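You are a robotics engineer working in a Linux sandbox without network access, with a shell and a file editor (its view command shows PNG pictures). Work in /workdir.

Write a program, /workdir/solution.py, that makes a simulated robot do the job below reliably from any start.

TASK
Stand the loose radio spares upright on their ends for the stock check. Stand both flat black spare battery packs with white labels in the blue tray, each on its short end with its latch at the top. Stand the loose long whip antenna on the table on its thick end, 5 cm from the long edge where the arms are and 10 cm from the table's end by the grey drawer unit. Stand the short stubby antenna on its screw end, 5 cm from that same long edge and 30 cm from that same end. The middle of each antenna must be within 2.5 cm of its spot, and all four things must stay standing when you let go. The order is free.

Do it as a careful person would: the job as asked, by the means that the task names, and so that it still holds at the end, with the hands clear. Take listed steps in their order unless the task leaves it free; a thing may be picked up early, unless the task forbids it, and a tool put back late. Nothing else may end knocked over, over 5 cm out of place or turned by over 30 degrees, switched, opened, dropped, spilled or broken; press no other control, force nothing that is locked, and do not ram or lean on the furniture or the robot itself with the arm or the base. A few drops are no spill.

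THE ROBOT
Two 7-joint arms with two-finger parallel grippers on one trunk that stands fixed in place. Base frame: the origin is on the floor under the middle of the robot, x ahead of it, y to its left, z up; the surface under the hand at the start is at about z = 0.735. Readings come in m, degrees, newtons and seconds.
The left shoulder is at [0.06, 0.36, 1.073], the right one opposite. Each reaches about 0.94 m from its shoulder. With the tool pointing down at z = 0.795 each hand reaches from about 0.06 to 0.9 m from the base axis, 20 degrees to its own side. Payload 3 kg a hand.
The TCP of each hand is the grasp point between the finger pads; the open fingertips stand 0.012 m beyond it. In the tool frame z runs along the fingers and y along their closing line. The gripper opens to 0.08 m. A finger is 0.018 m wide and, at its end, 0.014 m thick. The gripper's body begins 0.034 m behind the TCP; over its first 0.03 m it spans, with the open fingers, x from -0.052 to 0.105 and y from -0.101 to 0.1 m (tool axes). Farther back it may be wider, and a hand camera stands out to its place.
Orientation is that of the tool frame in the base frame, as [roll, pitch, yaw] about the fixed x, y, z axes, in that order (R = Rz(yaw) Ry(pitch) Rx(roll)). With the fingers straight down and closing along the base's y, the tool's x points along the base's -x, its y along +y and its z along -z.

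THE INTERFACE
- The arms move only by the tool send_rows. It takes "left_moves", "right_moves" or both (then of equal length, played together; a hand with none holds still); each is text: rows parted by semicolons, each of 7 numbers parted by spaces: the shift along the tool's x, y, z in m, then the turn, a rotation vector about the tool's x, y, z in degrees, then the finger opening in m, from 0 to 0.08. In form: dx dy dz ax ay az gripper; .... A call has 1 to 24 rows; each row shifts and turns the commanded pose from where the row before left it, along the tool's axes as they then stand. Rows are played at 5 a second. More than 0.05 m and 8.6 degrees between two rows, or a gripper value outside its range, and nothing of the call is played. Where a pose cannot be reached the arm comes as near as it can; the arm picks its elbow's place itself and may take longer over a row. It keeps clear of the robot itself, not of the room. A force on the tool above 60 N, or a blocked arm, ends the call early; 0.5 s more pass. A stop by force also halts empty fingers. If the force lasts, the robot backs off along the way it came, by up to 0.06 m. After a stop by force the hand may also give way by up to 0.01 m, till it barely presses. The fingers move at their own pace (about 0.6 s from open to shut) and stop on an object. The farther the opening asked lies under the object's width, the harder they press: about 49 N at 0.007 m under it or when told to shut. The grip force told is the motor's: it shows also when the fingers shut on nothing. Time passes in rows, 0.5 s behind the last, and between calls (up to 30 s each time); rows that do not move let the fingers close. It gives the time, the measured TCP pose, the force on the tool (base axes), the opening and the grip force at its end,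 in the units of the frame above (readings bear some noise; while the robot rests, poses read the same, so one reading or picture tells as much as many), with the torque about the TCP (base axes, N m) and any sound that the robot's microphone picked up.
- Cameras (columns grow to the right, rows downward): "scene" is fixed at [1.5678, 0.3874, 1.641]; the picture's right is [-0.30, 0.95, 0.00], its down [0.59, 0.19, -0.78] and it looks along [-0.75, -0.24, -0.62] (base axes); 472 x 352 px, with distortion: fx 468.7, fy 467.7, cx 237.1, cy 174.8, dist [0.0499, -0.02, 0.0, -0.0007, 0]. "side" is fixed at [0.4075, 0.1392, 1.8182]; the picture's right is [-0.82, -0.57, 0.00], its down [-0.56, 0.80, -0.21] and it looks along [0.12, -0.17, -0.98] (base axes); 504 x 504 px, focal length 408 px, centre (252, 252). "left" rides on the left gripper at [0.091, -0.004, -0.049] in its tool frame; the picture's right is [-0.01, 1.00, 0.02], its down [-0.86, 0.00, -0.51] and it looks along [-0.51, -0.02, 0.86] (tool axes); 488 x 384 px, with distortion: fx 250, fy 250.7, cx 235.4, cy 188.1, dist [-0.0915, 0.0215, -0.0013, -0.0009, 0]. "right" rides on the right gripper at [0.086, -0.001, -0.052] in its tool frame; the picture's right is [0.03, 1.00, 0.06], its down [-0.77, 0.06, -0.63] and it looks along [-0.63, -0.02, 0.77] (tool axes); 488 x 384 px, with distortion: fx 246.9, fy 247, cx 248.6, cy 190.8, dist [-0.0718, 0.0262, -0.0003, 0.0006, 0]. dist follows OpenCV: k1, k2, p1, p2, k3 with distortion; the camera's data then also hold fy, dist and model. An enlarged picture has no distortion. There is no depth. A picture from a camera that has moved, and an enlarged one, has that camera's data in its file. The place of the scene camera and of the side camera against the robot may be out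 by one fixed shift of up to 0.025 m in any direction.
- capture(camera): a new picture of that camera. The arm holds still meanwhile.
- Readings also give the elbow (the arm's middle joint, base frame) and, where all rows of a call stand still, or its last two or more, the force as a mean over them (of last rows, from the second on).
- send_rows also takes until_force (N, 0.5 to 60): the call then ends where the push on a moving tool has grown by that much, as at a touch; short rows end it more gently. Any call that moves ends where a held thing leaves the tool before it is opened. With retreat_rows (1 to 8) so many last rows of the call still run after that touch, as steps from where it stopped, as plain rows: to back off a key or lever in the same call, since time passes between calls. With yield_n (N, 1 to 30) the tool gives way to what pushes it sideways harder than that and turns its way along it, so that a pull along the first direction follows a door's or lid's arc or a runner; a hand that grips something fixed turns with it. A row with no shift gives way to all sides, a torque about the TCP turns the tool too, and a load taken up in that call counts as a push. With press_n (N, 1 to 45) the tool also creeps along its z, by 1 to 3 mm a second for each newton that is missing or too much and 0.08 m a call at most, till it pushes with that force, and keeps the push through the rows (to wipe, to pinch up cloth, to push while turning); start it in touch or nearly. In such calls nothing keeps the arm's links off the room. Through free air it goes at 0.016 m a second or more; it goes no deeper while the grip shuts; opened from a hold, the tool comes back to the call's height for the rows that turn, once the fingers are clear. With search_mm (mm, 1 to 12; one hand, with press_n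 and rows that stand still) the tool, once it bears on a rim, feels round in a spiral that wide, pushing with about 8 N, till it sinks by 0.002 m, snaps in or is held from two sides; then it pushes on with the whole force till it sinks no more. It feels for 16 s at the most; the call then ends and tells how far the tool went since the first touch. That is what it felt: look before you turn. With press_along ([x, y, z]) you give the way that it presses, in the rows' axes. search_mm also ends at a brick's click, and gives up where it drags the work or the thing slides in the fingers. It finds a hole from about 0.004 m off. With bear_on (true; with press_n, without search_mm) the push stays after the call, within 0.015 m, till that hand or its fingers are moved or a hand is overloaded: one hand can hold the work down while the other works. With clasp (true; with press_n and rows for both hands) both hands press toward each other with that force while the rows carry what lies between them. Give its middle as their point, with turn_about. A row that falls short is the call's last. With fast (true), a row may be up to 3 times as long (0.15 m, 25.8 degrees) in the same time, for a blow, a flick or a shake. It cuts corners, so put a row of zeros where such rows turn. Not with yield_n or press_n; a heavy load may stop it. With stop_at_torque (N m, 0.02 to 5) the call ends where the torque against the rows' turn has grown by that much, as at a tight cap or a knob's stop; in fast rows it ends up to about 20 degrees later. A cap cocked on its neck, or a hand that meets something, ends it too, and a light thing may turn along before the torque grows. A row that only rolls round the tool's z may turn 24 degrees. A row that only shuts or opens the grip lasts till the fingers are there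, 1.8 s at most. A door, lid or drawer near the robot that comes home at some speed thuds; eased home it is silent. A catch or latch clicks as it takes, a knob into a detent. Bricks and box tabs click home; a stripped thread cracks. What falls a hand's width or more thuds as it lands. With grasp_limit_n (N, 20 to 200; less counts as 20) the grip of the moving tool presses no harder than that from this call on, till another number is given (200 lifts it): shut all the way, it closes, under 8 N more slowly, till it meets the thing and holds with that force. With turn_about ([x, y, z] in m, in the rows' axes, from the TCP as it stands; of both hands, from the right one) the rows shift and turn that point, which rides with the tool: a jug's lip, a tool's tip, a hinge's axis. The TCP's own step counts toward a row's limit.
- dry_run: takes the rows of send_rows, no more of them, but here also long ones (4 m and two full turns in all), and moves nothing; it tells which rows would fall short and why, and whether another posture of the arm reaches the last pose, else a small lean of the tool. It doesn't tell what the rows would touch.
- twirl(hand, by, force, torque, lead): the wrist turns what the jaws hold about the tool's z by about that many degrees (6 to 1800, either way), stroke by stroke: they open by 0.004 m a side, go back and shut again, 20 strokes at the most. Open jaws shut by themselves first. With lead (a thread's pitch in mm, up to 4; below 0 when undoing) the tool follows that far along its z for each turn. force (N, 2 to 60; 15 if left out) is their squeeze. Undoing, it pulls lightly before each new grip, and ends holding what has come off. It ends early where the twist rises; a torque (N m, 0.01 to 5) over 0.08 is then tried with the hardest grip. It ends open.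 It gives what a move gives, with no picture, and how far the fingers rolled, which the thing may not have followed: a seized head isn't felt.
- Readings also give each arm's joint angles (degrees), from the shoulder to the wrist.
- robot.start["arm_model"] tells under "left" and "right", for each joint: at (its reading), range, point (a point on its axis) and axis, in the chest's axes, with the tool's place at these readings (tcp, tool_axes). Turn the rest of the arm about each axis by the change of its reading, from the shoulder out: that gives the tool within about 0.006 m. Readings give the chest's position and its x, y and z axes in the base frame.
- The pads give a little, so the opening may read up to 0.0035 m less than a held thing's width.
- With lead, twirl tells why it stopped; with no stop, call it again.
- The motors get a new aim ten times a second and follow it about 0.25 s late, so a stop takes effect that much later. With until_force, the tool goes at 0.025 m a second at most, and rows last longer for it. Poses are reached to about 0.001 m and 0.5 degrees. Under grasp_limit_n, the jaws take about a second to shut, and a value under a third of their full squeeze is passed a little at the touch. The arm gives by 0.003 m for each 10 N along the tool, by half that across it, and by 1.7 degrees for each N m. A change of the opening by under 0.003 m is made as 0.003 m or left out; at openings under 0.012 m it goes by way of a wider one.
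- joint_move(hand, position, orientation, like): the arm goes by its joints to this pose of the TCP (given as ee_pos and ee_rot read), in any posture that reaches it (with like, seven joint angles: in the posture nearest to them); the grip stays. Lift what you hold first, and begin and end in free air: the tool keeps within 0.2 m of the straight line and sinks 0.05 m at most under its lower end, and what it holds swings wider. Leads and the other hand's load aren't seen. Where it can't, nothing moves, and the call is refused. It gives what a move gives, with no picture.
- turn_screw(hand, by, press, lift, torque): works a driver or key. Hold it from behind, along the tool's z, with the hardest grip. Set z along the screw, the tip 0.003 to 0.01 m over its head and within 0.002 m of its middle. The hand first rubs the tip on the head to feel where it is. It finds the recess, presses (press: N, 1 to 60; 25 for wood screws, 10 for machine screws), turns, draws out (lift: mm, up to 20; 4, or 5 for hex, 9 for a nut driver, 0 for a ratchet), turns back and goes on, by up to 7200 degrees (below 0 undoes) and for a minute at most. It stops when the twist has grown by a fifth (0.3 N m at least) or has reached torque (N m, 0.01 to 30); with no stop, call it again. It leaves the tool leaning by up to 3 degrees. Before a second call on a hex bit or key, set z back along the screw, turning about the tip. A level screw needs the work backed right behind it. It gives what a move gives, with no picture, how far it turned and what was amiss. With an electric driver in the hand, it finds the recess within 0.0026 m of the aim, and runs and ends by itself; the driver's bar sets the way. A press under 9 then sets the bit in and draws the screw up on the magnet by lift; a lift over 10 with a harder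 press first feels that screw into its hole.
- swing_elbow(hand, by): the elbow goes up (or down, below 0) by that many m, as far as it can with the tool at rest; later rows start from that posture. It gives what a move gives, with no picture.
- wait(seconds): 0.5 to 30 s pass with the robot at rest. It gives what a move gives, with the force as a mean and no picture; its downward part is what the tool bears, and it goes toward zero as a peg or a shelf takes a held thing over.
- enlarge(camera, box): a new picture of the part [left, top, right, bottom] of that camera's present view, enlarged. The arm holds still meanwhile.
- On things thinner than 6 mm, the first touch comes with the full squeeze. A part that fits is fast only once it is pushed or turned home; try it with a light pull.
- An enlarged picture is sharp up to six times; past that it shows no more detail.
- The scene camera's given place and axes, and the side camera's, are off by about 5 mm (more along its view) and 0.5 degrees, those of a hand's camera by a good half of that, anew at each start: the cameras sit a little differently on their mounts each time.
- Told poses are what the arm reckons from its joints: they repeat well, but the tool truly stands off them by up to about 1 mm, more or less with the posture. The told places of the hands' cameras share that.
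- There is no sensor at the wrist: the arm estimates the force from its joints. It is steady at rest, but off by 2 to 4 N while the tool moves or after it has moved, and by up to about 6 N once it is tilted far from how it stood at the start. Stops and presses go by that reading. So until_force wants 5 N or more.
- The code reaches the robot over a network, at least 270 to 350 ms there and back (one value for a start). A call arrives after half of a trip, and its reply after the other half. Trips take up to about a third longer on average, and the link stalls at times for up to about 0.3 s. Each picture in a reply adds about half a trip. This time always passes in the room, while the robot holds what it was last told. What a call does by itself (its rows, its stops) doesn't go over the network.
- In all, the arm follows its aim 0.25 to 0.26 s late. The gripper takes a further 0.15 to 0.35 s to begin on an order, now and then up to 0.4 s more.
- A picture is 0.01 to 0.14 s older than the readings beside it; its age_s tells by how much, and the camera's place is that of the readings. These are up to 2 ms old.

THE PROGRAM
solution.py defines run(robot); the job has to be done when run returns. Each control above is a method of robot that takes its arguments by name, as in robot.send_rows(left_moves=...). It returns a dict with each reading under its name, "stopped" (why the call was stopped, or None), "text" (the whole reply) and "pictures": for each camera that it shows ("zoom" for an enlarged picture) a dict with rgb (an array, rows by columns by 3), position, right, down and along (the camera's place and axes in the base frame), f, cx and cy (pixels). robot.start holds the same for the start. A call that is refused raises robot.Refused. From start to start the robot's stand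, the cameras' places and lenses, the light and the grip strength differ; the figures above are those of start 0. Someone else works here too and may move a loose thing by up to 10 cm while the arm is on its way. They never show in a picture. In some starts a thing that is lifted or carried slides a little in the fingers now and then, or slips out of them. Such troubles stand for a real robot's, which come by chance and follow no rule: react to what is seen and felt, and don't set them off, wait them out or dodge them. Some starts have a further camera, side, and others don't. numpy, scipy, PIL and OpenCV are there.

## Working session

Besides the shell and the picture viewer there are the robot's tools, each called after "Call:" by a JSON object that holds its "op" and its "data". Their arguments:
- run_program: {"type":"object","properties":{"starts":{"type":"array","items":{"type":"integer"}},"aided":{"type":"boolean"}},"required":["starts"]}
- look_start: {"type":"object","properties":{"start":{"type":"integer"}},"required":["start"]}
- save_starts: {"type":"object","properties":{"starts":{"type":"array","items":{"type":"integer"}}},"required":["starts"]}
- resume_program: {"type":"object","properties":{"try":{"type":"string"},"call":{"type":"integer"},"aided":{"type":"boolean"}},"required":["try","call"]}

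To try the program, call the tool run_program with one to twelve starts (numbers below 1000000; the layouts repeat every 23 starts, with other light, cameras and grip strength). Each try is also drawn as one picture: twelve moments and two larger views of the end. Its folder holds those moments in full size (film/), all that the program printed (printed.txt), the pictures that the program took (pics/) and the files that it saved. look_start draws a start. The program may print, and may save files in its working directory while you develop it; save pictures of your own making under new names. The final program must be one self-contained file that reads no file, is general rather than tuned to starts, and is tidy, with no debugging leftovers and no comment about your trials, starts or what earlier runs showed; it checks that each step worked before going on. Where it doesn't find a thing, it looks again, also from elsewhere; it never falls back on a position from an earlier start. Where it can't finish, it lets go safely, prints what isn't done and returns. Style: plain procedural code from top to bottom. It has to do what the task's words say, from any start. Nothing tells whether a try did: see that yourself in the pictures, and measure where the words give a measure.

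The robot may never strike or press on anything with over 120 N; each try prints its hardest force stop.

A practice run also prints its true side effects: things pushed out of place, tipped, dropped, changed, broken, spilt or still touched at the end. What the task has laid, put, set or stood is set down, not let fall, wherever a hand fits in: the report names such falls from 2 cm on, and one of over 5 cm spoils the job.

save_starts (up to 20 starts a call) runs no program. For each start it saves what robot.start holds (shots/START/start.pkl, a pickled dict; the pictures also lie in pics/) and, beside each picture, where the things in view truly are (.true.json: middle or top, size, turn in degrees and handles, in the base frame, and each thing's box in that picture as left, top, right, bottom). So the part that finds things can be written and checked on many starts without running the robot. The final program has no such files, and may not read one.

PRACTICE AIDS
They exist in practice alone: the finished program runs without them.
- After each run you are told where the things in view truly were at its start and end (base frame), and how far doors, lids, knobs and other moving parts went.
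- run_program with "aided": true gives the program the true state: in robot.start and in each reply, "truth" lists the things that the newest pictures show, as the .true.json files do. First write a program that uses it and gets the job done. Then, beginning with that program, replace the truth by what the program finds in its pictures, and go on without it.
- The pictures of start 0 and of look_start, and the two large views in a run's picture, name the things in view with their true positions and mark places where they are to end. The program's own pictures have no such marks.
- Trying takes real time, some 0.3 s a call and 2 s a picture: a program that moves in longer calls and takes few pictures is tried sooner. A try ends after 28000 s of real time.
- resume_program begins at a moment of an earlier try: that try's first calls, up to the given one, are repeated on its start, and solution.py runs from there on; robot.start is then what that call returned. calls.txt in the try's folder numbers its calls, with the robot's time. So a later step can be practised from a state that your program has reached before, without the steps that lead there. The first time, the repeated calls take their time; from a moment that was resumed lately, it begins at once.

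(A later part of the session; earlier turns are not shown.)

```bash
cd /workdir && wc -l dev/{kin,plan,motion,pic,things,survey,job}.py && cat dev/kin.py dev/plan.py
```

```text
   59 dev/kin.py
  343 dev/plan.py
  147 dev/motion.py
  172 dev/pic.py
  252 dev/things.py
  106 dev/survey.py
  272 dev/job.py
 1351 total
import numpy as np
import cv2
from scipy import ndimage
from scipy.optimize import least_squares
from scipy.sparse.csgraph import dijkstra
from scipy.spatial.distance import cdist
from scipy.spatial.transform import Rotation

HANDS = ("left", "right")
UP = np.array([0.0, 0.0, 1.0])


def unit(v):
    v = np.asarray(v, float)
    return v / np.linalg.norm(v, axis=-1, keepdims=True)


def turn(axis, degrees):
    return Rotation.from_rotvec(unit(axis) * np.radians(degrees)).as_matrix()


def read_arm(start, hand):
    model = start["arm_model"][hand]
    chest, axes = np.array(start["chest position"]), np.array(start["chest axes"])
    axis = unit(np.array(model["axis"]) @ axes)
    low, high = np.radians(model["range"]).T
    return {"at": np.radians(model["at"]), "low": low, "high": high, "axis": axis,
            "cross": np.array([np.cross(np.eye(3), a) for a in axis]),
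            "point": np.array(model["point"]) @ axes + chest,
            "tcp": np.array(model["tcp"]) @ axes + chest,
            "tool": Rotation.from_matrix((np.array(model["tool_axes"]) @ axes).T).as_matrix()}


def forward(arm, q):
    """Tool places, tool axes, joint points and joint axes for rows of joint angles."""
    n = len(q)
    rot, shift = np.tile(np.eye(3), (n, 1, 1)), np.zeros((n, 3))
    points, axes = np.empty((n, 7, 3)), np.empty((n, 7, 3))
    for j in range(7):
        angle, k = (q[:, j] - arm["at"][j])[:, None, None], arm["cross"][j]
        points[:, j], axes[:, j] = rot @ arm["point"][j] + shift, rot @ arm["axis"][j]
        rot = rot @ (np.eye(3) + np.sin(angle) * k + (1 - np.cos(angle)) * (k @ k))
        shift = points[:, j] - rot @ arm["point"][j]
    return rot @ arm["tcp"] + shift, rot @ arm["tool"], points, axes


def inverse(arm, q, pos, rot, rounds):
    """The postures nearest to q that reach the poses, and which of them really do."""
    q = q.copy()
    for i in range(rounds + 1):
        p, r, points, axes = forward(arm, q)
        twist = Rotation.from_matrix(rot @ r.transpose(0, 2, 1)).as_rotvec()
        error = np.concatenate([pos - p, 0.3 * twist], 1)
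        if i == rounds:
            return q, np.linalg.norm(error, axis=1) < 0.001
        jac = np.concatenate([np.cross(axes, p[:, None] - points), 0.3 * axes], 2)
        step = (jac @ np.linalg.solve(jac.transpose(0, 2, 1) @ jac + 1e-4 * np.eye(6), error[..., None]))[..., 0]
        step /= np.maximum(1, np.abs(step).max(1, keepdims=True) / 0.5)
        q = np.clip(q + step, arm["low"], arm["high"])


# ---------------------------------------------------------------- clearance

CELL = 0.008
HAND_BALLS = np.array(
    [[x, y, -0.046, 0.014] for x in (-0.007, 0.007) for y in np.linspace(-0.09, 0.09, 9)]
    + [[0, y, -0.085, 0.031] for y in np.linspace(-0.076, 0.076, 5)]
    + [[-0.042, -0.007, -0.056, 0.016], [-0.042, 0.007, -0.056, 0.016], [-0.04, 0, -0.072, 0.02],
       [0.095, 0, -0.066, 0.028], [0.055, 0, -0.087, 0.018], [0, 0.06, -0.135, 0.042],
       [0, -0.075, -0.112, 0.026], [0, 0, -0.135, 0.05], [0, 0, -0.19, 0.05], [0, 0, -0.245, 0.055]])


def hand_balls(pos, rot):
    return pos[:, None] + HAND_BALLS[:, :3] @ rot.transpose(0, 2, 1), HAND_BALLS[:, 3]


def finger_balls(pos, rot, width):
    local = np.array([[0, s * (width / 2 + y), z] for s in (-1, 1) for y, z in ((0.006, 0.002), (0.017, -0.022))])
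    return pos[:, None] + local @ rot.transpose(0, 2, 1), np.array([0.009, 0.012] * 2)


def link_balls(points, axes):
    """Balls that cover the upper arm (the first five), the forearm and the wrist."""
    shoulder, upper, elbow, wrist, side = points[:, 1], points[:, 2], points[:, 3], points[:, 4], axes[:, 5]
    back = axes[:, 4] * np.sum((elbow - wrist) * axes[:, 4], 1, keepdims=True)
    balls = [(0.55 * shoulder + 0.45 * upper, 0.075), (0.2 * shoulder + 0.8 * upper, 0.07),
             (elbow + 0.055 * axes[:, 3], 0.075), (elbow - 0.055 * axes[:, 3], 0.075), (wrist + 0.85 * back, 0.065),
             (wrist + 0.62 * back, 0.065), (wrist + 0.42 * back + 0.04 * side, 0.055),
             (wrist + 0.2 * back + 0.08 * side, 0.05), (wrist + 0.07 * side, 0.065), (wrist, 0.062)]
    return np.stack([c for c, _ in balls], 1), np.array([r for _, r in balls])


def thing_balls(thing):
    """Balls that cover a thing, in its own axes: origin at its foot, z to its top, x across."""
    along = np.linspace(0.007, thing["length"] - 0.007, int(thing["length"] / 0.014) + 1)
    if thing["kind"] != "battery":
        return np.array([[0, 0, z] for z in along])
    across = np.linspace(-1, 1, 4) * (thing["width"] / 2 - 0.007)
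    return np.array([[x, 0, z] for x in across for z in along] + [[0, 0, thing["length"] + 0.003]])


def joints(world, hand):
    return np.radians([world["now"][hand + "_joint angles"]])


def tool_pose(world, hand):
    now = world["now"]
    return np.array(now[hand + "_ee_pos"]), Rotation.from_euler("xyz", now[hand + "_ee_rot"], degrees=True).as_matrix()


def other_hand(hand):
    return HANDS[1 - HANDS.index(hand)]


def arm_balls(world, hand, q):
    pos, rot, points, axes = forward(world["arms"][hand], q)
    links, body = link_balls(points, axes), hand_balls(pos, rot)
    return np.concatenate([links[0], body[0]], 1), np.concatenate([links[1], body[1]])


GRID_LOW, GRID_HIGH = np.array([-0.12, -0.12, 0.008]), np.array([1.3, 0.8, 0.45])


def middle_of(thing):
    return thing["foot"] + thing["axes"][:, 2] * thing["length"] / 2


def tray_walls(tray):
    """The tray's walls as boxes: middle, axes and half sizes."""
    boxes = []
    for k in range(2) if tray else ():
        half = np.array([*tray["half"], RIM / 2])
        half[k] = 0.005
        boxes += [(tray["middle"] + side * (tray["half"][k] - 0.005) * tray["axes"][:, k] + RIM / 2 * UP, tray["axes"], half)
                  for side in (-1, 1)]
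    return boxes


def obstacles(world, without=None):
    boxes = tray_walls(world["tray"])
    for thing in world["things"]:
        if thing is not without and "foot" in thing:
            latch = 0.01 * (thing["kind"] == "battery")
            half = np.array([thing["width"], thing["thickness"], thing["length"] + latch]) / 2
            boxes.append((thing["foot"] + half[2] * thing["axes"][:, 2], thing["axes"], half))
    return boxes


def clutter_gap(world, boxes, centres, radii):
    """Least gap of each row of balls to the boxes and to whatever else is on the table."""
    cells = ((centres - world["corner"]) @ world["table_axes"] - GRID_LOW) / CELL
    inside = np.clip(cells, 0, np.array(world["clutter"].shape) - 1)
    gap = ndimage.map_coordinates(world["clutter"], inside.reshape(-1, 3).T, order=1).reshape(centres.shape[:2])
    gap = np.hypot(gap, np.linalg.norm(cells - inside, axis=2) * CELL) - CELL / 2
    for middle, axes, half in boxes:
        gap = np.minimum(gap, np.linalg.norm(np.maximum(np.abs((centres - middle) @ axes) - half, 0), axis=2))
    return (gap - radii).min(1)


def room_gap(world, boxes, centres, radii):
    """Least gap of each row of balls to the table, to what is on it, to the robot's stand and to the room behind."""
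    local = (centres - world["corner"]) @ world["table_axes"]
    table = np.linalg.norm(np.maximum(local * [-1, -1, 1], 0), axis=2)
    x, y, z = np.moveaxis(centres, 2, 0)
    stand = np.linalg.norm(np.maximum([x - 0.17, np.abs(y) - 0.51, z - 0.75], 0), axis=0)
    return np.minimum((np.minimum.reduce([table, stand, x + 0.22]) - radii).min(1), clutter_gap(world, boxes, centres, radii))


def column_gap(arm, centres, radii):
    away = centres - arm["point"][1]
    column = np.linalg.norm(np.maximum(away, [-9, -9, 0]), axis=2) - 0.095
    return (np.minimum(column, np.linalg.norm(away, axis=2) - 0.14) - radii).min(1)


def posture_gap(world, boxes, hand, q, other_q):
    """Least gap of an arm and its hand's body to everything else; the links get extra room."""
    centres, radii = arm_balls(world, hand, q)
    radii = radii + 0.012 * (np.arange(len(radii)) < 10)
    others, other_radii = arm_balls(world, other_hand(hand), other_q)
    big, other_big = radii > 0.025, other_radii > 0.025
    apart = cdist(centres[:, big].reshape(-1, 3), others[0, other_big]) - other_radii[other_big]
    return np.minimum.reduce([
        room_gap(world, boxes, centres, radii),
        column_gap(world["arms"][hand], centres[:, 6:], radii[6:]),
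        column_gap(world["arms"][other_hand(hand)], centres, radii),
        (apart.min(1).reshape(len(q), -1) - radii[big]).min(1) - 0.04])


def joint_room(arm, q):
    """Degrees left to the nearest joint limit, a straight elbow and a folded wrist included."""
    low = np.maximum(arm["low"], np.radians([-360, -360, -360, 33, -360, -15, -360]))
    return np.degrees(np.minimum(q - low, arm["high"] - q).min(1))


# ---------------------------------------------------------------- planning

def level(heading):
    return np.array([np.cos(np.radians(heading)), np.sin(np.radians(heading)), 0.0])


def heading_of(v):
    return np.degrees(np.arctan2(v[1], v[0]))


def wrap(degrees):
    return (degrees + 180) % 360 - 180


def pointing_down(heading):
    """Tool axes with the fingers down and the hand's camera looking towards the heading."""
    return np.stack([-level(heading), level(heading + 90), -UP], 1)


def lying_axes(heading):
    return np.stack([level(heading + 90), UP, level(heading)], 1)


def rest_posture(arm):
    side = np.sign(arm["point"][1][1])
    pos = arm["point"][1] + [0.36, 0.17 * side, 0.12]
    return inverse(arm, np.radians([[0, -25, 0, 135, 0, 70, 0]]), pos, pointing_down(25 * side), 30)[0]


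def postures(arm, pos, rot, count):
    """Several postures for each pose; returns them with the index of the pose that each reaches."""
    spread = np.radians([50, 25, 50, 15, 60, 35, 90])
    seeds = np.radians([0, 15, 0, 115, 0, 60, -45]) + spread * np.random.default_rng(0).uniform(-1.5, 1.5, (count, 7))
    index = np.repeat(np.arange(len(pos)), count)
    q, reached = inverse(arm, np.tile(seeds, (len(pos), 1)), pos[index], rot[index], 18)
    return q[reached], index[reached]


def follow(world, boxes, hand, q, pos, rot, other_q, margin=1):
    """Plays tool paths from the postures q; gives a cost for each, infinite where it is not safe."""
    arm = world["arms"][hand]
    cost, alive = np.full(len(q), np.inf), np.arange(len(q))
    room, gap, jump = np.full(len(q), 30.0), np.full(len(q), 0.025), np.zeros(len(q))
    for k in range(pos.shape[1]):
        if not len(alive):
            return cost
        after, reached = inverse(arm, q, pos[alive, k], rot[alive, k], 4)
        room = np.minimum(room, joint_room(arm, after))
        gap = np.minimum(gap, posture_gap(world, boxes, hand, after, other_q))
        jump = np.maximum(jump, np.degrees(np.abs(after - q).max(1)))
        keep = reached & (room > 1 + 3 * margin) & (gap > 0.004 * margin) & (jump < 35)
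        alive, q, room, gap, jump = alive[keep], after[keep], room[keep], gap[keep], jump[keep]
    cost[alive] = 3 * (1 - room / 30) ** 2 + 3 * (1 - gap / 0.025) ** 2 + (jump / 25) ** 2
    return cost


def grip_on(thing, reach, lean, side):
    """The tool's place and axes in the axes of a lying thing, leaning towards the thing's top."""
    s, c = np.sin(np.radians(lean)), np.cos(np.radians(lean))
    fingers, closing = np.array([0, -c, -s]), np.array([side, 0.0, 0])
    height = 0.012 * c + 0.009 * abs(s) + 0.0005 - thing["thickness"] / 2
    return np.array([0, height, reach * thing["length"]]), np.stack([np.cross(closing, fingers), closing, fingers], 1)


def carry_path(thing, target, swing, upright, height):
    """Poses of a thing that is lifted, swung about the vertical, raised on its foot if asked and lowered."""
    t = np.linspace(0, 1, 15)
    gone = np.minimum(t / 0.7, 1) if upright else t
    raised = 90 * np.maximum(np.clip((t - 0.35) / 0.65, 0, 1) * upright, is_upright(thing))
    flat = Rotation.from_euler("z", gone[:, None] * swing, degrees=True).as_matrix() @ lying_axes(lying_heading(thing))
    to_pivot = flat[:, :, 2] * 0.4 * thing["length"] * (not is_upright(thing))
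    foot = np.outer(1 - gone, thing["foot"] + to_pivot[0]) + np.outer(gone, target + to_pivot[-1]) - to_pivot
    foot[:, 2] = height + 0.008 * np.cos(np.radians(raised))
    axes = flat @ Rotation.from_euler("x", -raised[:, None], degrees=True).as_matrix()
    return np.vstack([thing["foot"], foot, target]), np.concatenate([thing["axes"][None], axes, axes[-1:]])


def make_move(world, thing, style, target, swing, upright, lift, cost):
    """A move holds the thing's path and the tool's: near the thing, at it, along the carry, and away again."""
    by_tray = max(tray_margin(world, middle_of(thing)), tray_margin(world, target)) > -0.05
    foot, axes = carry_path(thing, target, swing, upright, world["corner"][2] + lift + (0.04 if by_tray else 0.026))
    grip = grip_on(thing, *style)
    pos, rot = foot + axes @ grip[0], axes @ grip[1]
    before = -0.06 * rot[0, :, 2] if is_upright(thing) else 0.07 * UP
    after = -0.06 * rot[-1, :, 2] if upright else 0.04 * UP
    return {"thing": dict(thing), "style": style, "target": target, "swing": swing, "upright": upright, "lift": lift,
            "cost": cost, "foot": foot, "axes": axes, "rot": np.concatenate([rot[:1], rot, rot[-1:], rot[-1:]]),
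            "pos": np.vstack([pos[0] + before, pos, pos[-1] + after, pos[-1] + after + 0.05 * UP])}


def opening_for(thing):
    return 0.08 if thing["kind"] == "battery" else 0.042


def drop_costs(world, thing, foot, axes):
    """Each path's cost for the harm of a drop on the way: near the table's edge, or onto another thing."""
    across = axes[..., 0]
    flat = np.stack([across, 0 * across, np.cross(across, UP)], -2)
    weight = foot + 0.4 * thing["length"] * flat[:, :, 2]
    cost = 60 * np.maximum(0.07 - ((weight - world["corner"]) @ world["table_axes"])[:, :, :2].min((1, 2)), 0)
    fallen = (foot[:, :, None] + thing_balls(thing) @ flat).reshape(-1, 3)
    for other in other_things(world, thing):
        apart = cdist(fallen[:, :2], body_points(other)[:, :2]).reshape(len(foot), -1).min(1)
        cost += 50 * np.maximum((0.07 if is_upright(other) else 0.035) - apart, 0)
    return cost


def hand_costs(world, boxes, thing, moves, margin):
    """Each move's cost for a tight fit and for what a drop would do; infinite if it does not fit."""
    pos, rot, foot, axes = (np.array([move[key] for move in moves]) for key in ("pos", "rot", "foot", "axes"))
    ends, count = [0, 1, -3, -2], len(moves)
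    body = room_gap(world, boxes, *hand_balls(pos.reshape(-1, 3), rot.reshape(-1, 3, 3))).reshape(count, -1).min(1)
    fingers = finger_balls(pos[:, ends].reshape(-1, 3), rot[:, ends].reshape(-1, 3, 3), opening_for(thing))
    fingers = clutter_gap(world, boxes, *fingers).reshape(count, -1).min(1)
    carried = foot[:, 4:, None] + thing_balls(thing) @ axes[:, 4:].transpose(0, 1, 3, 2)
    gap = np.minimum.reduce([body, fingers + 0.004, clutter_gap(world, boxes, carried.reshape(count, -1, 3), 0.006)])
    return np.where(gap > margin, 2 * np.maximum(1 - gap / 0.012, 0) + drop_costs(world, thing, foot[:, 4:], axes[:, 4:]), np.inf)


def promising(world, costs, count, effort):
    """Indices of so many cheap choices; the greater the effort, the more of them and the more varied."""
    order = np.argsort(costs + 2 * effort * world["random"].random(len(costs)))
    return [k for k in order[:count * effort] if np.isfinite(costs[k])]


def rank_moves(world, thing, moves, count, effort):
    """Those of the most promising moves that an arm can make, each with its hand and first posture, the best first."""
    boxes = obstacles(world, thing)
    costs = np.concatenate([hand_costs(world, boxes, thing, moves[k:k + 200], 0.004) for k in range(0, len(moves), 200)])
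    costs += [move["cost"] for move in moves]
    chosen = promising(world, costs, count, effort)
    pos, rot = (np.array([moves[k][key] for k in chosen]) for key in ("pos", "rot"))
    ranked = []
    for hand in HANDS if chosen else ():
        q, index = postures(world["arms"][hand], pos[:, 0], rot[:, 0], 10)
        cost = follow(world, boxes, hand, q, pos[index], rot[index], world["rest"][other_hand(hand)])
        cost += costs[chosen][index] + 0.1 * np.sum((q - world["rest"][hand])[:, [0, 2, 4]] ** 2, 1)
        for posture, last_rot in world["failed"][hand]:
            cost += 3 * ((np.abs(q - posture).max(1) < 0.4) & (np.abs(rot[index, -1] - last_rot).max((1, 2)) < 0.3))
        ranked += [dict(moves[chosen[i]], hand=hand, posture=p, cost=c) for i, p, c in zip(index, q, cost) if np.isfinite(c)]
    return sorted(ranked, key=lambda move: move["cost"])


STANDING_GRIPS = {"battery": [(reach, lean) for reach in (0.62, 0.78) for lean in (25, 35, 45)],
                  "stubby": [(reach, lean) for reach in (0.55, 0.7) for lean in (0, 15, 30, 42)],
                  "whip": [(reach, lean) for reach in (0.33, 0.45) for lean in (0, 12, 24)]}
SPOTS = {"whip": (0.1, 0.05), "stubby": (0.3, 0.05)}
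LAYING_PLACES = ((0.14, 0.16), (0.22, 0.11), (0.35, 0.1), (0.43, 0.16), (0.5, 0.1))


def targets_for(world, thing):
    """Places where a thing may stand, each with a cost; the far half of the tray is filled first."""
    if thing["kind"] in SPOTS:
        return [(table_point(world, *SPOTS[thing["kind"]]), 0)]
    tray = world["tray"]
    places = [tray["middle"] + tray["axes"] @ [*(tray["half"] * [along, across]), 0.003]
              for along in (-0.55, -0.3, 0, 0.3, 0.55) for across in (-0.25, 0, 0.25)]
    taken = [middle_of(other) for other in other_things(world, thing) if tray_margin(world, middle_of(other)) > 0]
    along, inward = ((places - tray["middle"]) @ world["table_axes"]).T[:2]
    if taken:
        costs = 60 * np.maximum(0.11 - cdist(np.array(places)[:, :2], np.array(taken)[:, :2]).min(1), 0)
    else:
        costs = 45 * np.maximum(0.05 - along, 0)
    return list(zip(places, costs + 20 * np.abs(inward - 0.005)))


def standing_moves(world, poses, targets, effort):
    """A sample of the moves that stand a thing on one of the targets from one of the poses."""
    kind = poses[0]["kind"]
    ways = [((reach, lean, side), target, swing, True, lift, cost + 40 * lift + 0.004 * abs(swing) + (1.5 if side < 0 else 1.5 - lean / 30))
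            for reach, lean in STANDING_GRIPS[kind] for side in (1, -1) for target, cost in targets
            for swing in range(-180, 181, 30) for lift in ((0, 0.075) if kind == "battery" else (0,))]
    costs = np.tile([way[-1] / 2 for way in ways], len(poses))
    return [make_move(world, poses[k // len(ways)], *ways[k % len(ways)]) for k in promising(world, costs, 2500, effort)]


def laying_moves(world, thing, laid):
    swing = wrap(lying_heading(laid) - lying_heading(thing))
    return [make_move(world, thing, (reach, lean, side), laid["foot"], swing, False, 0, abs(lean) / 30 + 3 * abs(reach - 0.45))
            for reach in (0.3, 0.45, 0.6) for lean in (0, -15, -30, 15, 30) for side in (1, -1)]


def plan_move(world, thing):
    """The move that stands a thing up, or else one that lays it where that is easier; None if there is neither."""
    targets, poses, places = targets_for(world, thing), [thing], []
    if is_upright(thing):
        poses = [resting(world, {**thing, "face": thing["face"] * (-1 if by else 1)}, middle_of(thing), lying_heading(thing) + by, True)
                 for by in range(0, 360, 180 if thing["kind"] == "battery" else 45)]
    else:
        places = [resting(world, thing, table_point(world, *place), heading, False)
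                  for place in LAYING_PLACES for heading in range(0, 360, 30)]
    best, least = None, np.inf
    for effort in (1, 3):
        for move in rank_moves(world, thing, standing_moves(world, poses, targets, effort), 100, effort)[:1]:
            if move["cost"] < least:
                best, least = move, move["cost"]
        tried = []
        for later in rank_moves(world, thing, standing_moves(world, places, targets, effort), 200, effort) if places and least > 3 else ():
            if later["cost"] + 2 > least or len(tried) > 10 * effort:
                break
            if not any(np.allclose(later["foot"][0], foot) for foot in tried):
                tried.append(later["foot"][0])
                for first in rank_moves(world, thing, laying_moves(world, thing, later["thing"]), 12, effort)[:1]:
                    if 2 + max(first["cost"], later["cost"]) < least:
                        best, least = first, 2 + max(first["cost"], later["cost"])
        if least < 5.5:
            break
    return best
```

```bash
cd /workdir && cat dev/motion.py dev/pic.py
```

```text
# ---------------------------------------------------------------- moving

def command(world, control, **arguments):
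    reply = getattr(world["robot"], control)(**arguments)
    world["now"] = {**world["now"], **reply}
    return reply


def rows_through(pos, rot, poses, opening, step, degrees=7):
    """Rows that lead from a pose through the poses; none shifts by more than step or turns by more than degrees."""
    rows = []
    for goal_pos, goal_rot in poses:
        spin = Rotation.from_matrix(rot.T @ goal_rot).as_rotvec()
        count = int(np.ceil(max(np.linalg.norm(goal_pos - pos) / step, np.degrees(np.linalg.norm(spin)) / degrees, 1)))
        shift = (goal_pos - pos) / count
        for _ in range(count):
            rows.append(" ".join(f"{x:.5f}" for x in [*(rot.T @ shift), *np.degrees(spin / count), opening]))
            rot = rot @ Rotation.from_rotvec(spin / count).as_matrix()
        pos = goal_pos
    return rows


def glide(world, hand, poses, opening, step=0.025, **options):
    """Moves the tool through the poses; tells whether it went without a stop."""
    rows = rows_through(*tool_pose(world, hand), poses, opening, step)
    for first in range(0, len(rows), 24):
        if command(world, "send_rows", **{hand + "_moves": ";".join(rows[first:first + 24])}, **options)["stopped"]:
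            return False
    return True


def shift_tool(world, hand, by, opening, step=0.025, **options):
    pos, rot = tool_pose(world, hand)
    return glide(world, hand, [(pos + by, rot)], opening, step, **options)


def touch_down(world, hand, depth, opening):
    """Lowers the tool slowly till it bears on something, and feels again to be sure; tells whether it does."""
    lowest, last = tool_pose(world, hand)[0][2] - depth, np.inf
    for _ in range(5):
        height = tool_pose(world, hand)[0][2]
        if last - height < 0.001:
            return True
        if shift_tool(world, hand, (lowest - height) * UP, opening, 0.0008, until_force=6):
            return False
        last = height
        lowest = min(lowest, tool_pose(world, hand)[0][2] - 0.005)
    return True


def set_fingers(world, hand, opening, rows=1):
    command(world, "send_rows", **{hand + "_moves": ";".join([f"0 0 0 0 0 0 {opening:.4f}"] * rows)})
    return world["now"][hand + "_width"]


def joint_route(world, hand, goal):
    """Postures that lead clear of everything to the goal, found by joining random postures; None if there are none."""
    arm, boxes, other_q = world["arms"][hand], obstacles(world), joints(world, other_hand(hand))
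    ends = np.array([joints(world, hand)[0], goal])

    def gaps(q):
        pos, rot, _, _ = forward(arm, q)
        fingers = room_gap(world, boxes, *finger_balls(pos, rot, world["now"][hand + "_width"]))
        return np.minimum(posture_gap(world, boxes, hand, q, other_q), fingers), pos

    def efforts(a, b):
        q = (a[:, None] + np.linspace(0, 1, 24)[:, None] * (b - a)[:, None]).reshape(-1, 7)
        gap, pos = gaps(q)
        needed = np.minimum(0.035, (end_gaps - 0.003 + 0.04 * cdist(q, ends)).min(1))
        strides = np.linalg.norm(np.diff(pos.reshape(len(a), -1, 3), axis=1), axis=2)
        clear = (gap > needed).reshape(len(a), -1).all(1) & (strides.max(1) < 0.05)
        return np.where(clear, 0.3 + np.linalg.norm(b - a, axis=1) + 3 * strides.sum(1), 0)

    end_gaps = gaps(ends)[0]
    if efforts(ends[:1], ends[1:])[0]:
        return [goal]
    pos, rot, _, _ = forward(arm, ends)
    nodes = np.vstack([ends, inverse(arm, ends, pos + 0.1 * UP, rot, 8)[0], world["rest"][hand]])
    rng = np.random.default_rng(0)
    for count in (12, 40, 80):
        mix = rng.dirichlet([0.3] * 5, count) @ nodes[:5] + rng.normal(size=(count, 7)) * rng.uniform(0.05, 0.6, (count, 1))
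        nodes = np.vstack([nodes[:5], mix[(joint_room(arm, mix) > 3) & (gaps(mix)[0] > 0.02)]])
        pairs = np.transpose(np.triu_indices(len(nodes), 1))
        graph = np.zeros((len(nodes),) * 2)
        for some in np.array_split(pairs, len(pairs) // 150 + 1):
            graph[tuple(some.T)] = efforts(nodes[some[:, 0]], nodes[some[:, 1]])
        previous = dijkstra(graph, directed=False, indices=0, return_predecessors=True)[1]
        route, k = [], 1
        while previous[k] >= 0:
            route, k = [nodes[k]] + route, previous[k]
        if route:
            return route
    return None


def go_to_posture(world, hand, goal):
    """Takes the empty hand to a posture in short joint moves; tells whether it arrived."""
    arm, q = world["arms"][hand], joints(world, hand)[0]
    if np.abs(arm_balls(world, hand, q[None])[0] - arm_balls(world, hand, goal[None])[0]).max() < 0.015:
        return True
    for via in joint_route(world, hand, goal) or []:
        for q in np.linspace(q, via, int(np.abs(via - q).max() / np.radians(50)) + 2)[1:]:
            pos, rot, _, _ = forward(arm, q[None])
            try:
                reply = command(world, "joint_move", hand=hand, position=pos[0].tolist(), like=np.degrees(q).tolist(),
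                                orientation=Rotation.from_matrix(rot[0]).as_euler("xyz", degrees=True).tolist())
            except world["robot"].Refused:
                return False
            if reply["stopped"]:
                return False
    return np.allclose(q, goal)


def park(world, hand):
    return go_to_posture(world, hand, world["rest"][hand][0])


def reach_for(world, pos, rot, costs, busy=None):
    """Brings a hand to the start of the cheapest of some tool paths; returns it, or None. A busy hand stays put."""
    boxes, choices = obstacles(world), []
    costs = np.where(room_gap(world, boxes, *finger_balls(pos[:, 0], rot[:, 0], 0.08)) > 0.04, costs, np.inf)
    for hand in [other_hand(busy)] if busy else HANDS:
        q, index = postures(world["arms"][hand], pos[:, 0], rot[:, 0], 5)
        other_q = joints(world, busy) if busy else world["rest"][other_hand(hand)]
        cost = costs[index] + 3 * follow(world, boxes, hand, q, pos[index], rot[index], other_q)
        cost += 0.15 * np.linalg.norm(q - joints(world, hand), axis=1) + 0.1 * np.sum((q - world["rest"][hand])[:, [0, 2, 4]] ** 2, 1)
        choices += [(cost[i], hand, q[i]) for i in np.argsort(cost)[:24:8] if np.isfinite(cost[i])]
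    for _, hand, q in sorted(choices, key=lambda choice: choice[0]):
        if not busy:
            park(world, other_hand(hand))
        if go_to_posture(world, hand, q):
            set_fingers(world, hand, 0.08)
            return hand
    return None


def look_at(world, point, distance, slant, headings=range(0, 360, 30), busy=None):
    """Aims a hand's camera at a point, at least slant degrees off straight down; returns the hand, or None."""
    place = np.mean([camera_mount(world, hand)[0] for hand in HANDS], 0)
    _, down, along = np.mean([camera_mount(world, hand)[1] for hand in HANDS], 0)
    ray = unit(along - 0.1 * down)
    heading, more, farther = np.reshape(np.meshgrid(headings, (0, 13, 26), (1, 1.25, 1.6)), (3, -1))
    rot = np.array([pointing_down(h) @ turn([0, 1, 0], np.degrees(np.arccos(ray[2])) - slant - m) for h, m in zip(heading, more)])
    pos = point - rot @ place - (rot @ ray) * distance * farther[:, None]
    return reach_for(world, pos[:, None], rot[:, None], (more / 25) ** 2 + 3 * (farther - 1), busy)


# ---------------------------------------------------------------- pictures

def lens_matrix(picture):
    return np.array([picture["f"] * np.array(picture["right"]) + picture["cx"] * np.array(picture["along"]),
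                     picture.get("fy", picture["f"]) * np.array(picture["down"]) + picture["cy"] * np.array(picture["along"]),
                     picture["along"]]).T


def project(picture, points):
    rays = (points - np.array(picture["position"])) @ lens_matrix(picture)
    return np.clip(rays[..., :2] / np.maximum(rays[..., 2:], 1e-6), -5000, 5000)


def in_picture(picture, pixels, margin=1):
    return np.all((pixels >= margin) & (pixels <= np.array(picture["rgb"].shape[1::-1]) - 1 - margin), -1)


def sample(image, pixels):
    return cv2.remap(image, pixels.astype(np.float32), None, cv2.INTER_LINEAR)


def robot_mask(world, picture):
    """The pixels that the arms and their fingers may cover."""
    mask = np.zeros(picture["rgb"].shape[:2], np.uint8)
    angles = np.linspace(0, 2 * np.pi, 16, endpoint=False)[:, None]
    for hand in HANDS:
        pos, rot = tool_pose(world, hand)
        body = arm_balls(world, hand, joints(world, hand))
        fingers = finger_balls(pos[None], rot[None], world["now"][hand + "_width"])
        for centre, radius in zip([*body[0][0], *fingers[0][0]], [*body[1], *(fingers[1] + 0.004)]):
            ray = centre - picture["position"]
            if ray @ picture["along"] > 1.1 * radius:
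                a = unit(np.cross(ray, picture["down"]))
                ring = centre + radius * (np.cos(angles) * a + np.sin(angles) * unit(np.cross(ray, a)))
                cv2.fillPoly(mask, [project(picture, ring).astype(np.int32)], 1)
    return mask > 0


def describe(world, picture):
    """Adds to a picture its brightness and where it shows the orange table, the blue tray, either, and not the robot."""
    rgb = cv2.GaussianBlur(picture["rgb"].astype(np.float32), (0, 0), 0.6)
    red, green, blue = np.moveaxis(rgb, 2, 0)
    patches = ndimage.label((red - green > 0.2 * red + 10) & (red - blue > 0.25 * red + 15) & (red > 60))[0]
    table = (patches > 0) & (np.bincount(patches.ravel())[patches] > 800)
    tray = (blue - red > 0.22 * blue + 12) & (blue > 0.95 * green) & (blue > 35)
    lit = table & (red > 0.55 * red[table].sum() / max(table.sum(), 1))
    layers = {"table": table, "tray": tray, "bare": lit | tray, "seen": ~robot_mask(world, picture)}
    layers = {name: (layer & layers["seen"]).astype(np.float32) for name, layer in layers.items()}
    return {**picture, **layers, "value": rgb.max(2), "walls": tray_walls(world["tray"])}


def unhidden(eye, boxes, points):
    """Which of the points none of the boxes hides from the eye."""
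    clear = np.ones(len(points), bool)
    for middle, axes, half in boxes:
        enter, leave = np.sort([(side * half - (eye - middle) @ axes) / ((points - eye) @ axes + 1e-12) for side in (-1, 1)], 0)
        clear &= np.maximum(enter.max(1), 0) > np.minimum(leave.min(1), 0.97)
    return clear


def in_sight(picture, points):
    return unhidden(np.array(picture["position"]), picture["walls"], points)


def take_picture(world, camera, around=None):
    """A new picture without distortion, enlarged to those of the given points that are in view."""
    lens = camera_now(world, camera)
    size = np.array(lens["rgb"].shape[1::-1])
    low, high = 0 * size, size
    if around is not None and in_picture(lens, project(lens, around)).any():
        pixels = np.clip(project(lens, around), 0, size)
        low, high = pixels.min(0), pixels.max(0)
    half = size * np.clip(((high - low) / size).max(), 1 / 6, 1) / 2
    middle = np.clip((low + high) / 2, half, size - half)
    box = np.round([*(middle - half), *(middle + half)]).astype(int).tolist()
    return describe(world, world["robot"].enlarge(camera=camera, box=box)["pictures"]["zoom"])


def camera_mount(world, hand):
    """A hand camera's place and axes (right, down, along) in the tool's axes."""
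    start = world["robot"].start
    pos, rot = tool_pose({"now": start}, hand)
    picture = start["pictures"][hand]
    return rot.T @ (picture["position"] - pos), [rot.T @ picture[key] for key in ("right", "down", "along")]


def camera_now(world, camera):
    picture = world["robot"].start["pictures"][camera]
    if camera not in HANDS:
        return picture
    (pos, rot), (place, axes) = tool_pose(world, camera), camera_mount(world, camera)
    return {**picture, "position": pos + rot @ place, **{k: rot @ a for k, a in zip(("right", "down", "along"), axes)}}


def level_grid(middle, reach, step):
    """Points of a level square around the middle; rows run along y and columns along x."""
    x, y = np.meshgrid(*[np.arange(-reach, reach + step / 2, step)] * 2)
    return middle + np.stack([x, y, 0 * x], -1)


def from_above(picture, layer, grid):
    return sample(picture[layer], project(picture, grid))


# ---------------------------------------------------------------- the table and the tray

def table_point(world, along, inward, above=0.0):
    return world["corner"] + world["table_axes"] @ [along, inward, above]


def find_tray(picture, height):
    """The tray is the largest well filled blue rectangle on the table; None if there is none."""
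    step = 0.003
    grid = level_grid(np.array([0.6, 0.15, height]), 0.9, step)
    blue = ndimage.binary_fill_holes(cv2.morphologyEx(picture["tray"], cv2.MORPH_CLOSE, np.ones((3, 3)))).astype(np.float32)
    blue = (sample(blue, project(picture, grid + RIM * UP)) > 0.5) & (from_above(picture, "table", grid + 0.003 * UP) < 0.5)
    mask = cv2.morphologyEx(blue.astype(np.uint8), cv2.MORPH_OPEN, np.ones((3, 3)))
    mask = cv2.morphologyEx(mask, cv2.MORPH_CLOSE, np.ones((3, 3)))
    best, best_area = None, 0.02
    for contour in cv2.findContours(mask, cv2.RETR_EXTERNAL, cv2.CHAIN_APPROX_NONE)[0]:
        middle, size, angle = cv2.minAreaRect(contour)
        area, half = cv2.contourArea(contour) * step ** 2, np.array(size) * step / 2
        if area > max(best_area, 0.7 * 4 * half.prod()) and 0.11 < half.max() < 0.18 and half.min() < 0.11:
            along = level(angle + 90 * (size[1] > size[0]))
            best_area, best = area, {"middle": grid[0, 0] + step * np.array([*middle, 0]), "half": np.sort(half)[::-1],
                                     "axes": np.stack([along, np.cross(UP, along), UP], 1)}
    return best


RIM = 0.026


def find_corner(picture, height, tray):
    """The table's corner by the robot, and axes along its long edge, into the table and up; None if unseen."""
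    step = 0.003
    grid = level_grid(np.array([0.6, 0.0, height]), 0.8, step)
    top = np.maximum(from_above(picture, "table", grid), from_above(picture, "tray", grid))
    labels, count = ndimage.label(ndimage.binary_opening(top > 0.5, iterations=2))
    if not count:
        return None
    table = ndimage.binary_fill_holes(labels == 1 + np.argmax(np.bincount(labels.ravel())[1:]))
    sure = (from_above(picture, "seen", grid) > 0.99) & (from_above(picture, "tray", grid) * table < 0.5)
    border = table & ~ndimage.binary_erosion(table) & ndimage.binary_erosion(sure, iterations=4)
    slope = np.gradient(cv2.GaussianBlur(table.astype(np.float32), (0, 0), 3))
    inward = unit(np.stack([slope[1][border], slope[0][border], 1e-9 + 0 * slope[0][border]], 1))
    points, inside = grid[border], grid[table][::20]

    def edge(heading):
        offsets, facing = points @ level(heading), inward @ level(heading) > 0.93
        candidates = offsets[facing & (offsets < np.percentile(inside @ level(heading), 4))]
        if not len(candidates):
            return points[:0]
        best = candidates[np.argmax((np.abs(candidates[:, None] - candidates) < step).sum(1))]
        return points[facing & (np.abs(offsets - best) < 1.5 * step)]

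    edges = [edge(heading) for heading in range(360)]
    found = []
    for heading in range(360):
        a, b = edges[heading], edges[(heading + 90) % 360]
        if min(len(a), len(b)) >= 12:
            spread = np.vstack([a - a.mean(0), np.cross(b - b.mean(0), UP)])
            first = np.cross(np.linalg.svd(spread, full_matrices=False)[2][0], UP)
            first *= np.sign(first @ level(heading))
            second = np.cross(UP, first)
            corner = first * (a.mean(0) @ first) + second * (b.mean(0) @ second) + height * UP
            along, across = sorted([first, second], key=lambda axis: -(tray["middle"] - corner) @ axis)
            arms_at_edge, within_reach = corner @ across > 0, np.linalg.norm(corner[:2]) < 1
            if arms_at_edge and within_reach and 0 < (tray["middle"] - corner) @ across < WORK_DEPTH:
                found.append((np.sqrt(len(a) * len(b)) / (0.1 + corner[:2] @ corner[:2]) ** 2, corner, np.stack([along, across, UP], 1)))
    return max(found, key=lambda candidate: candidate[0])[1:] if found else None
```

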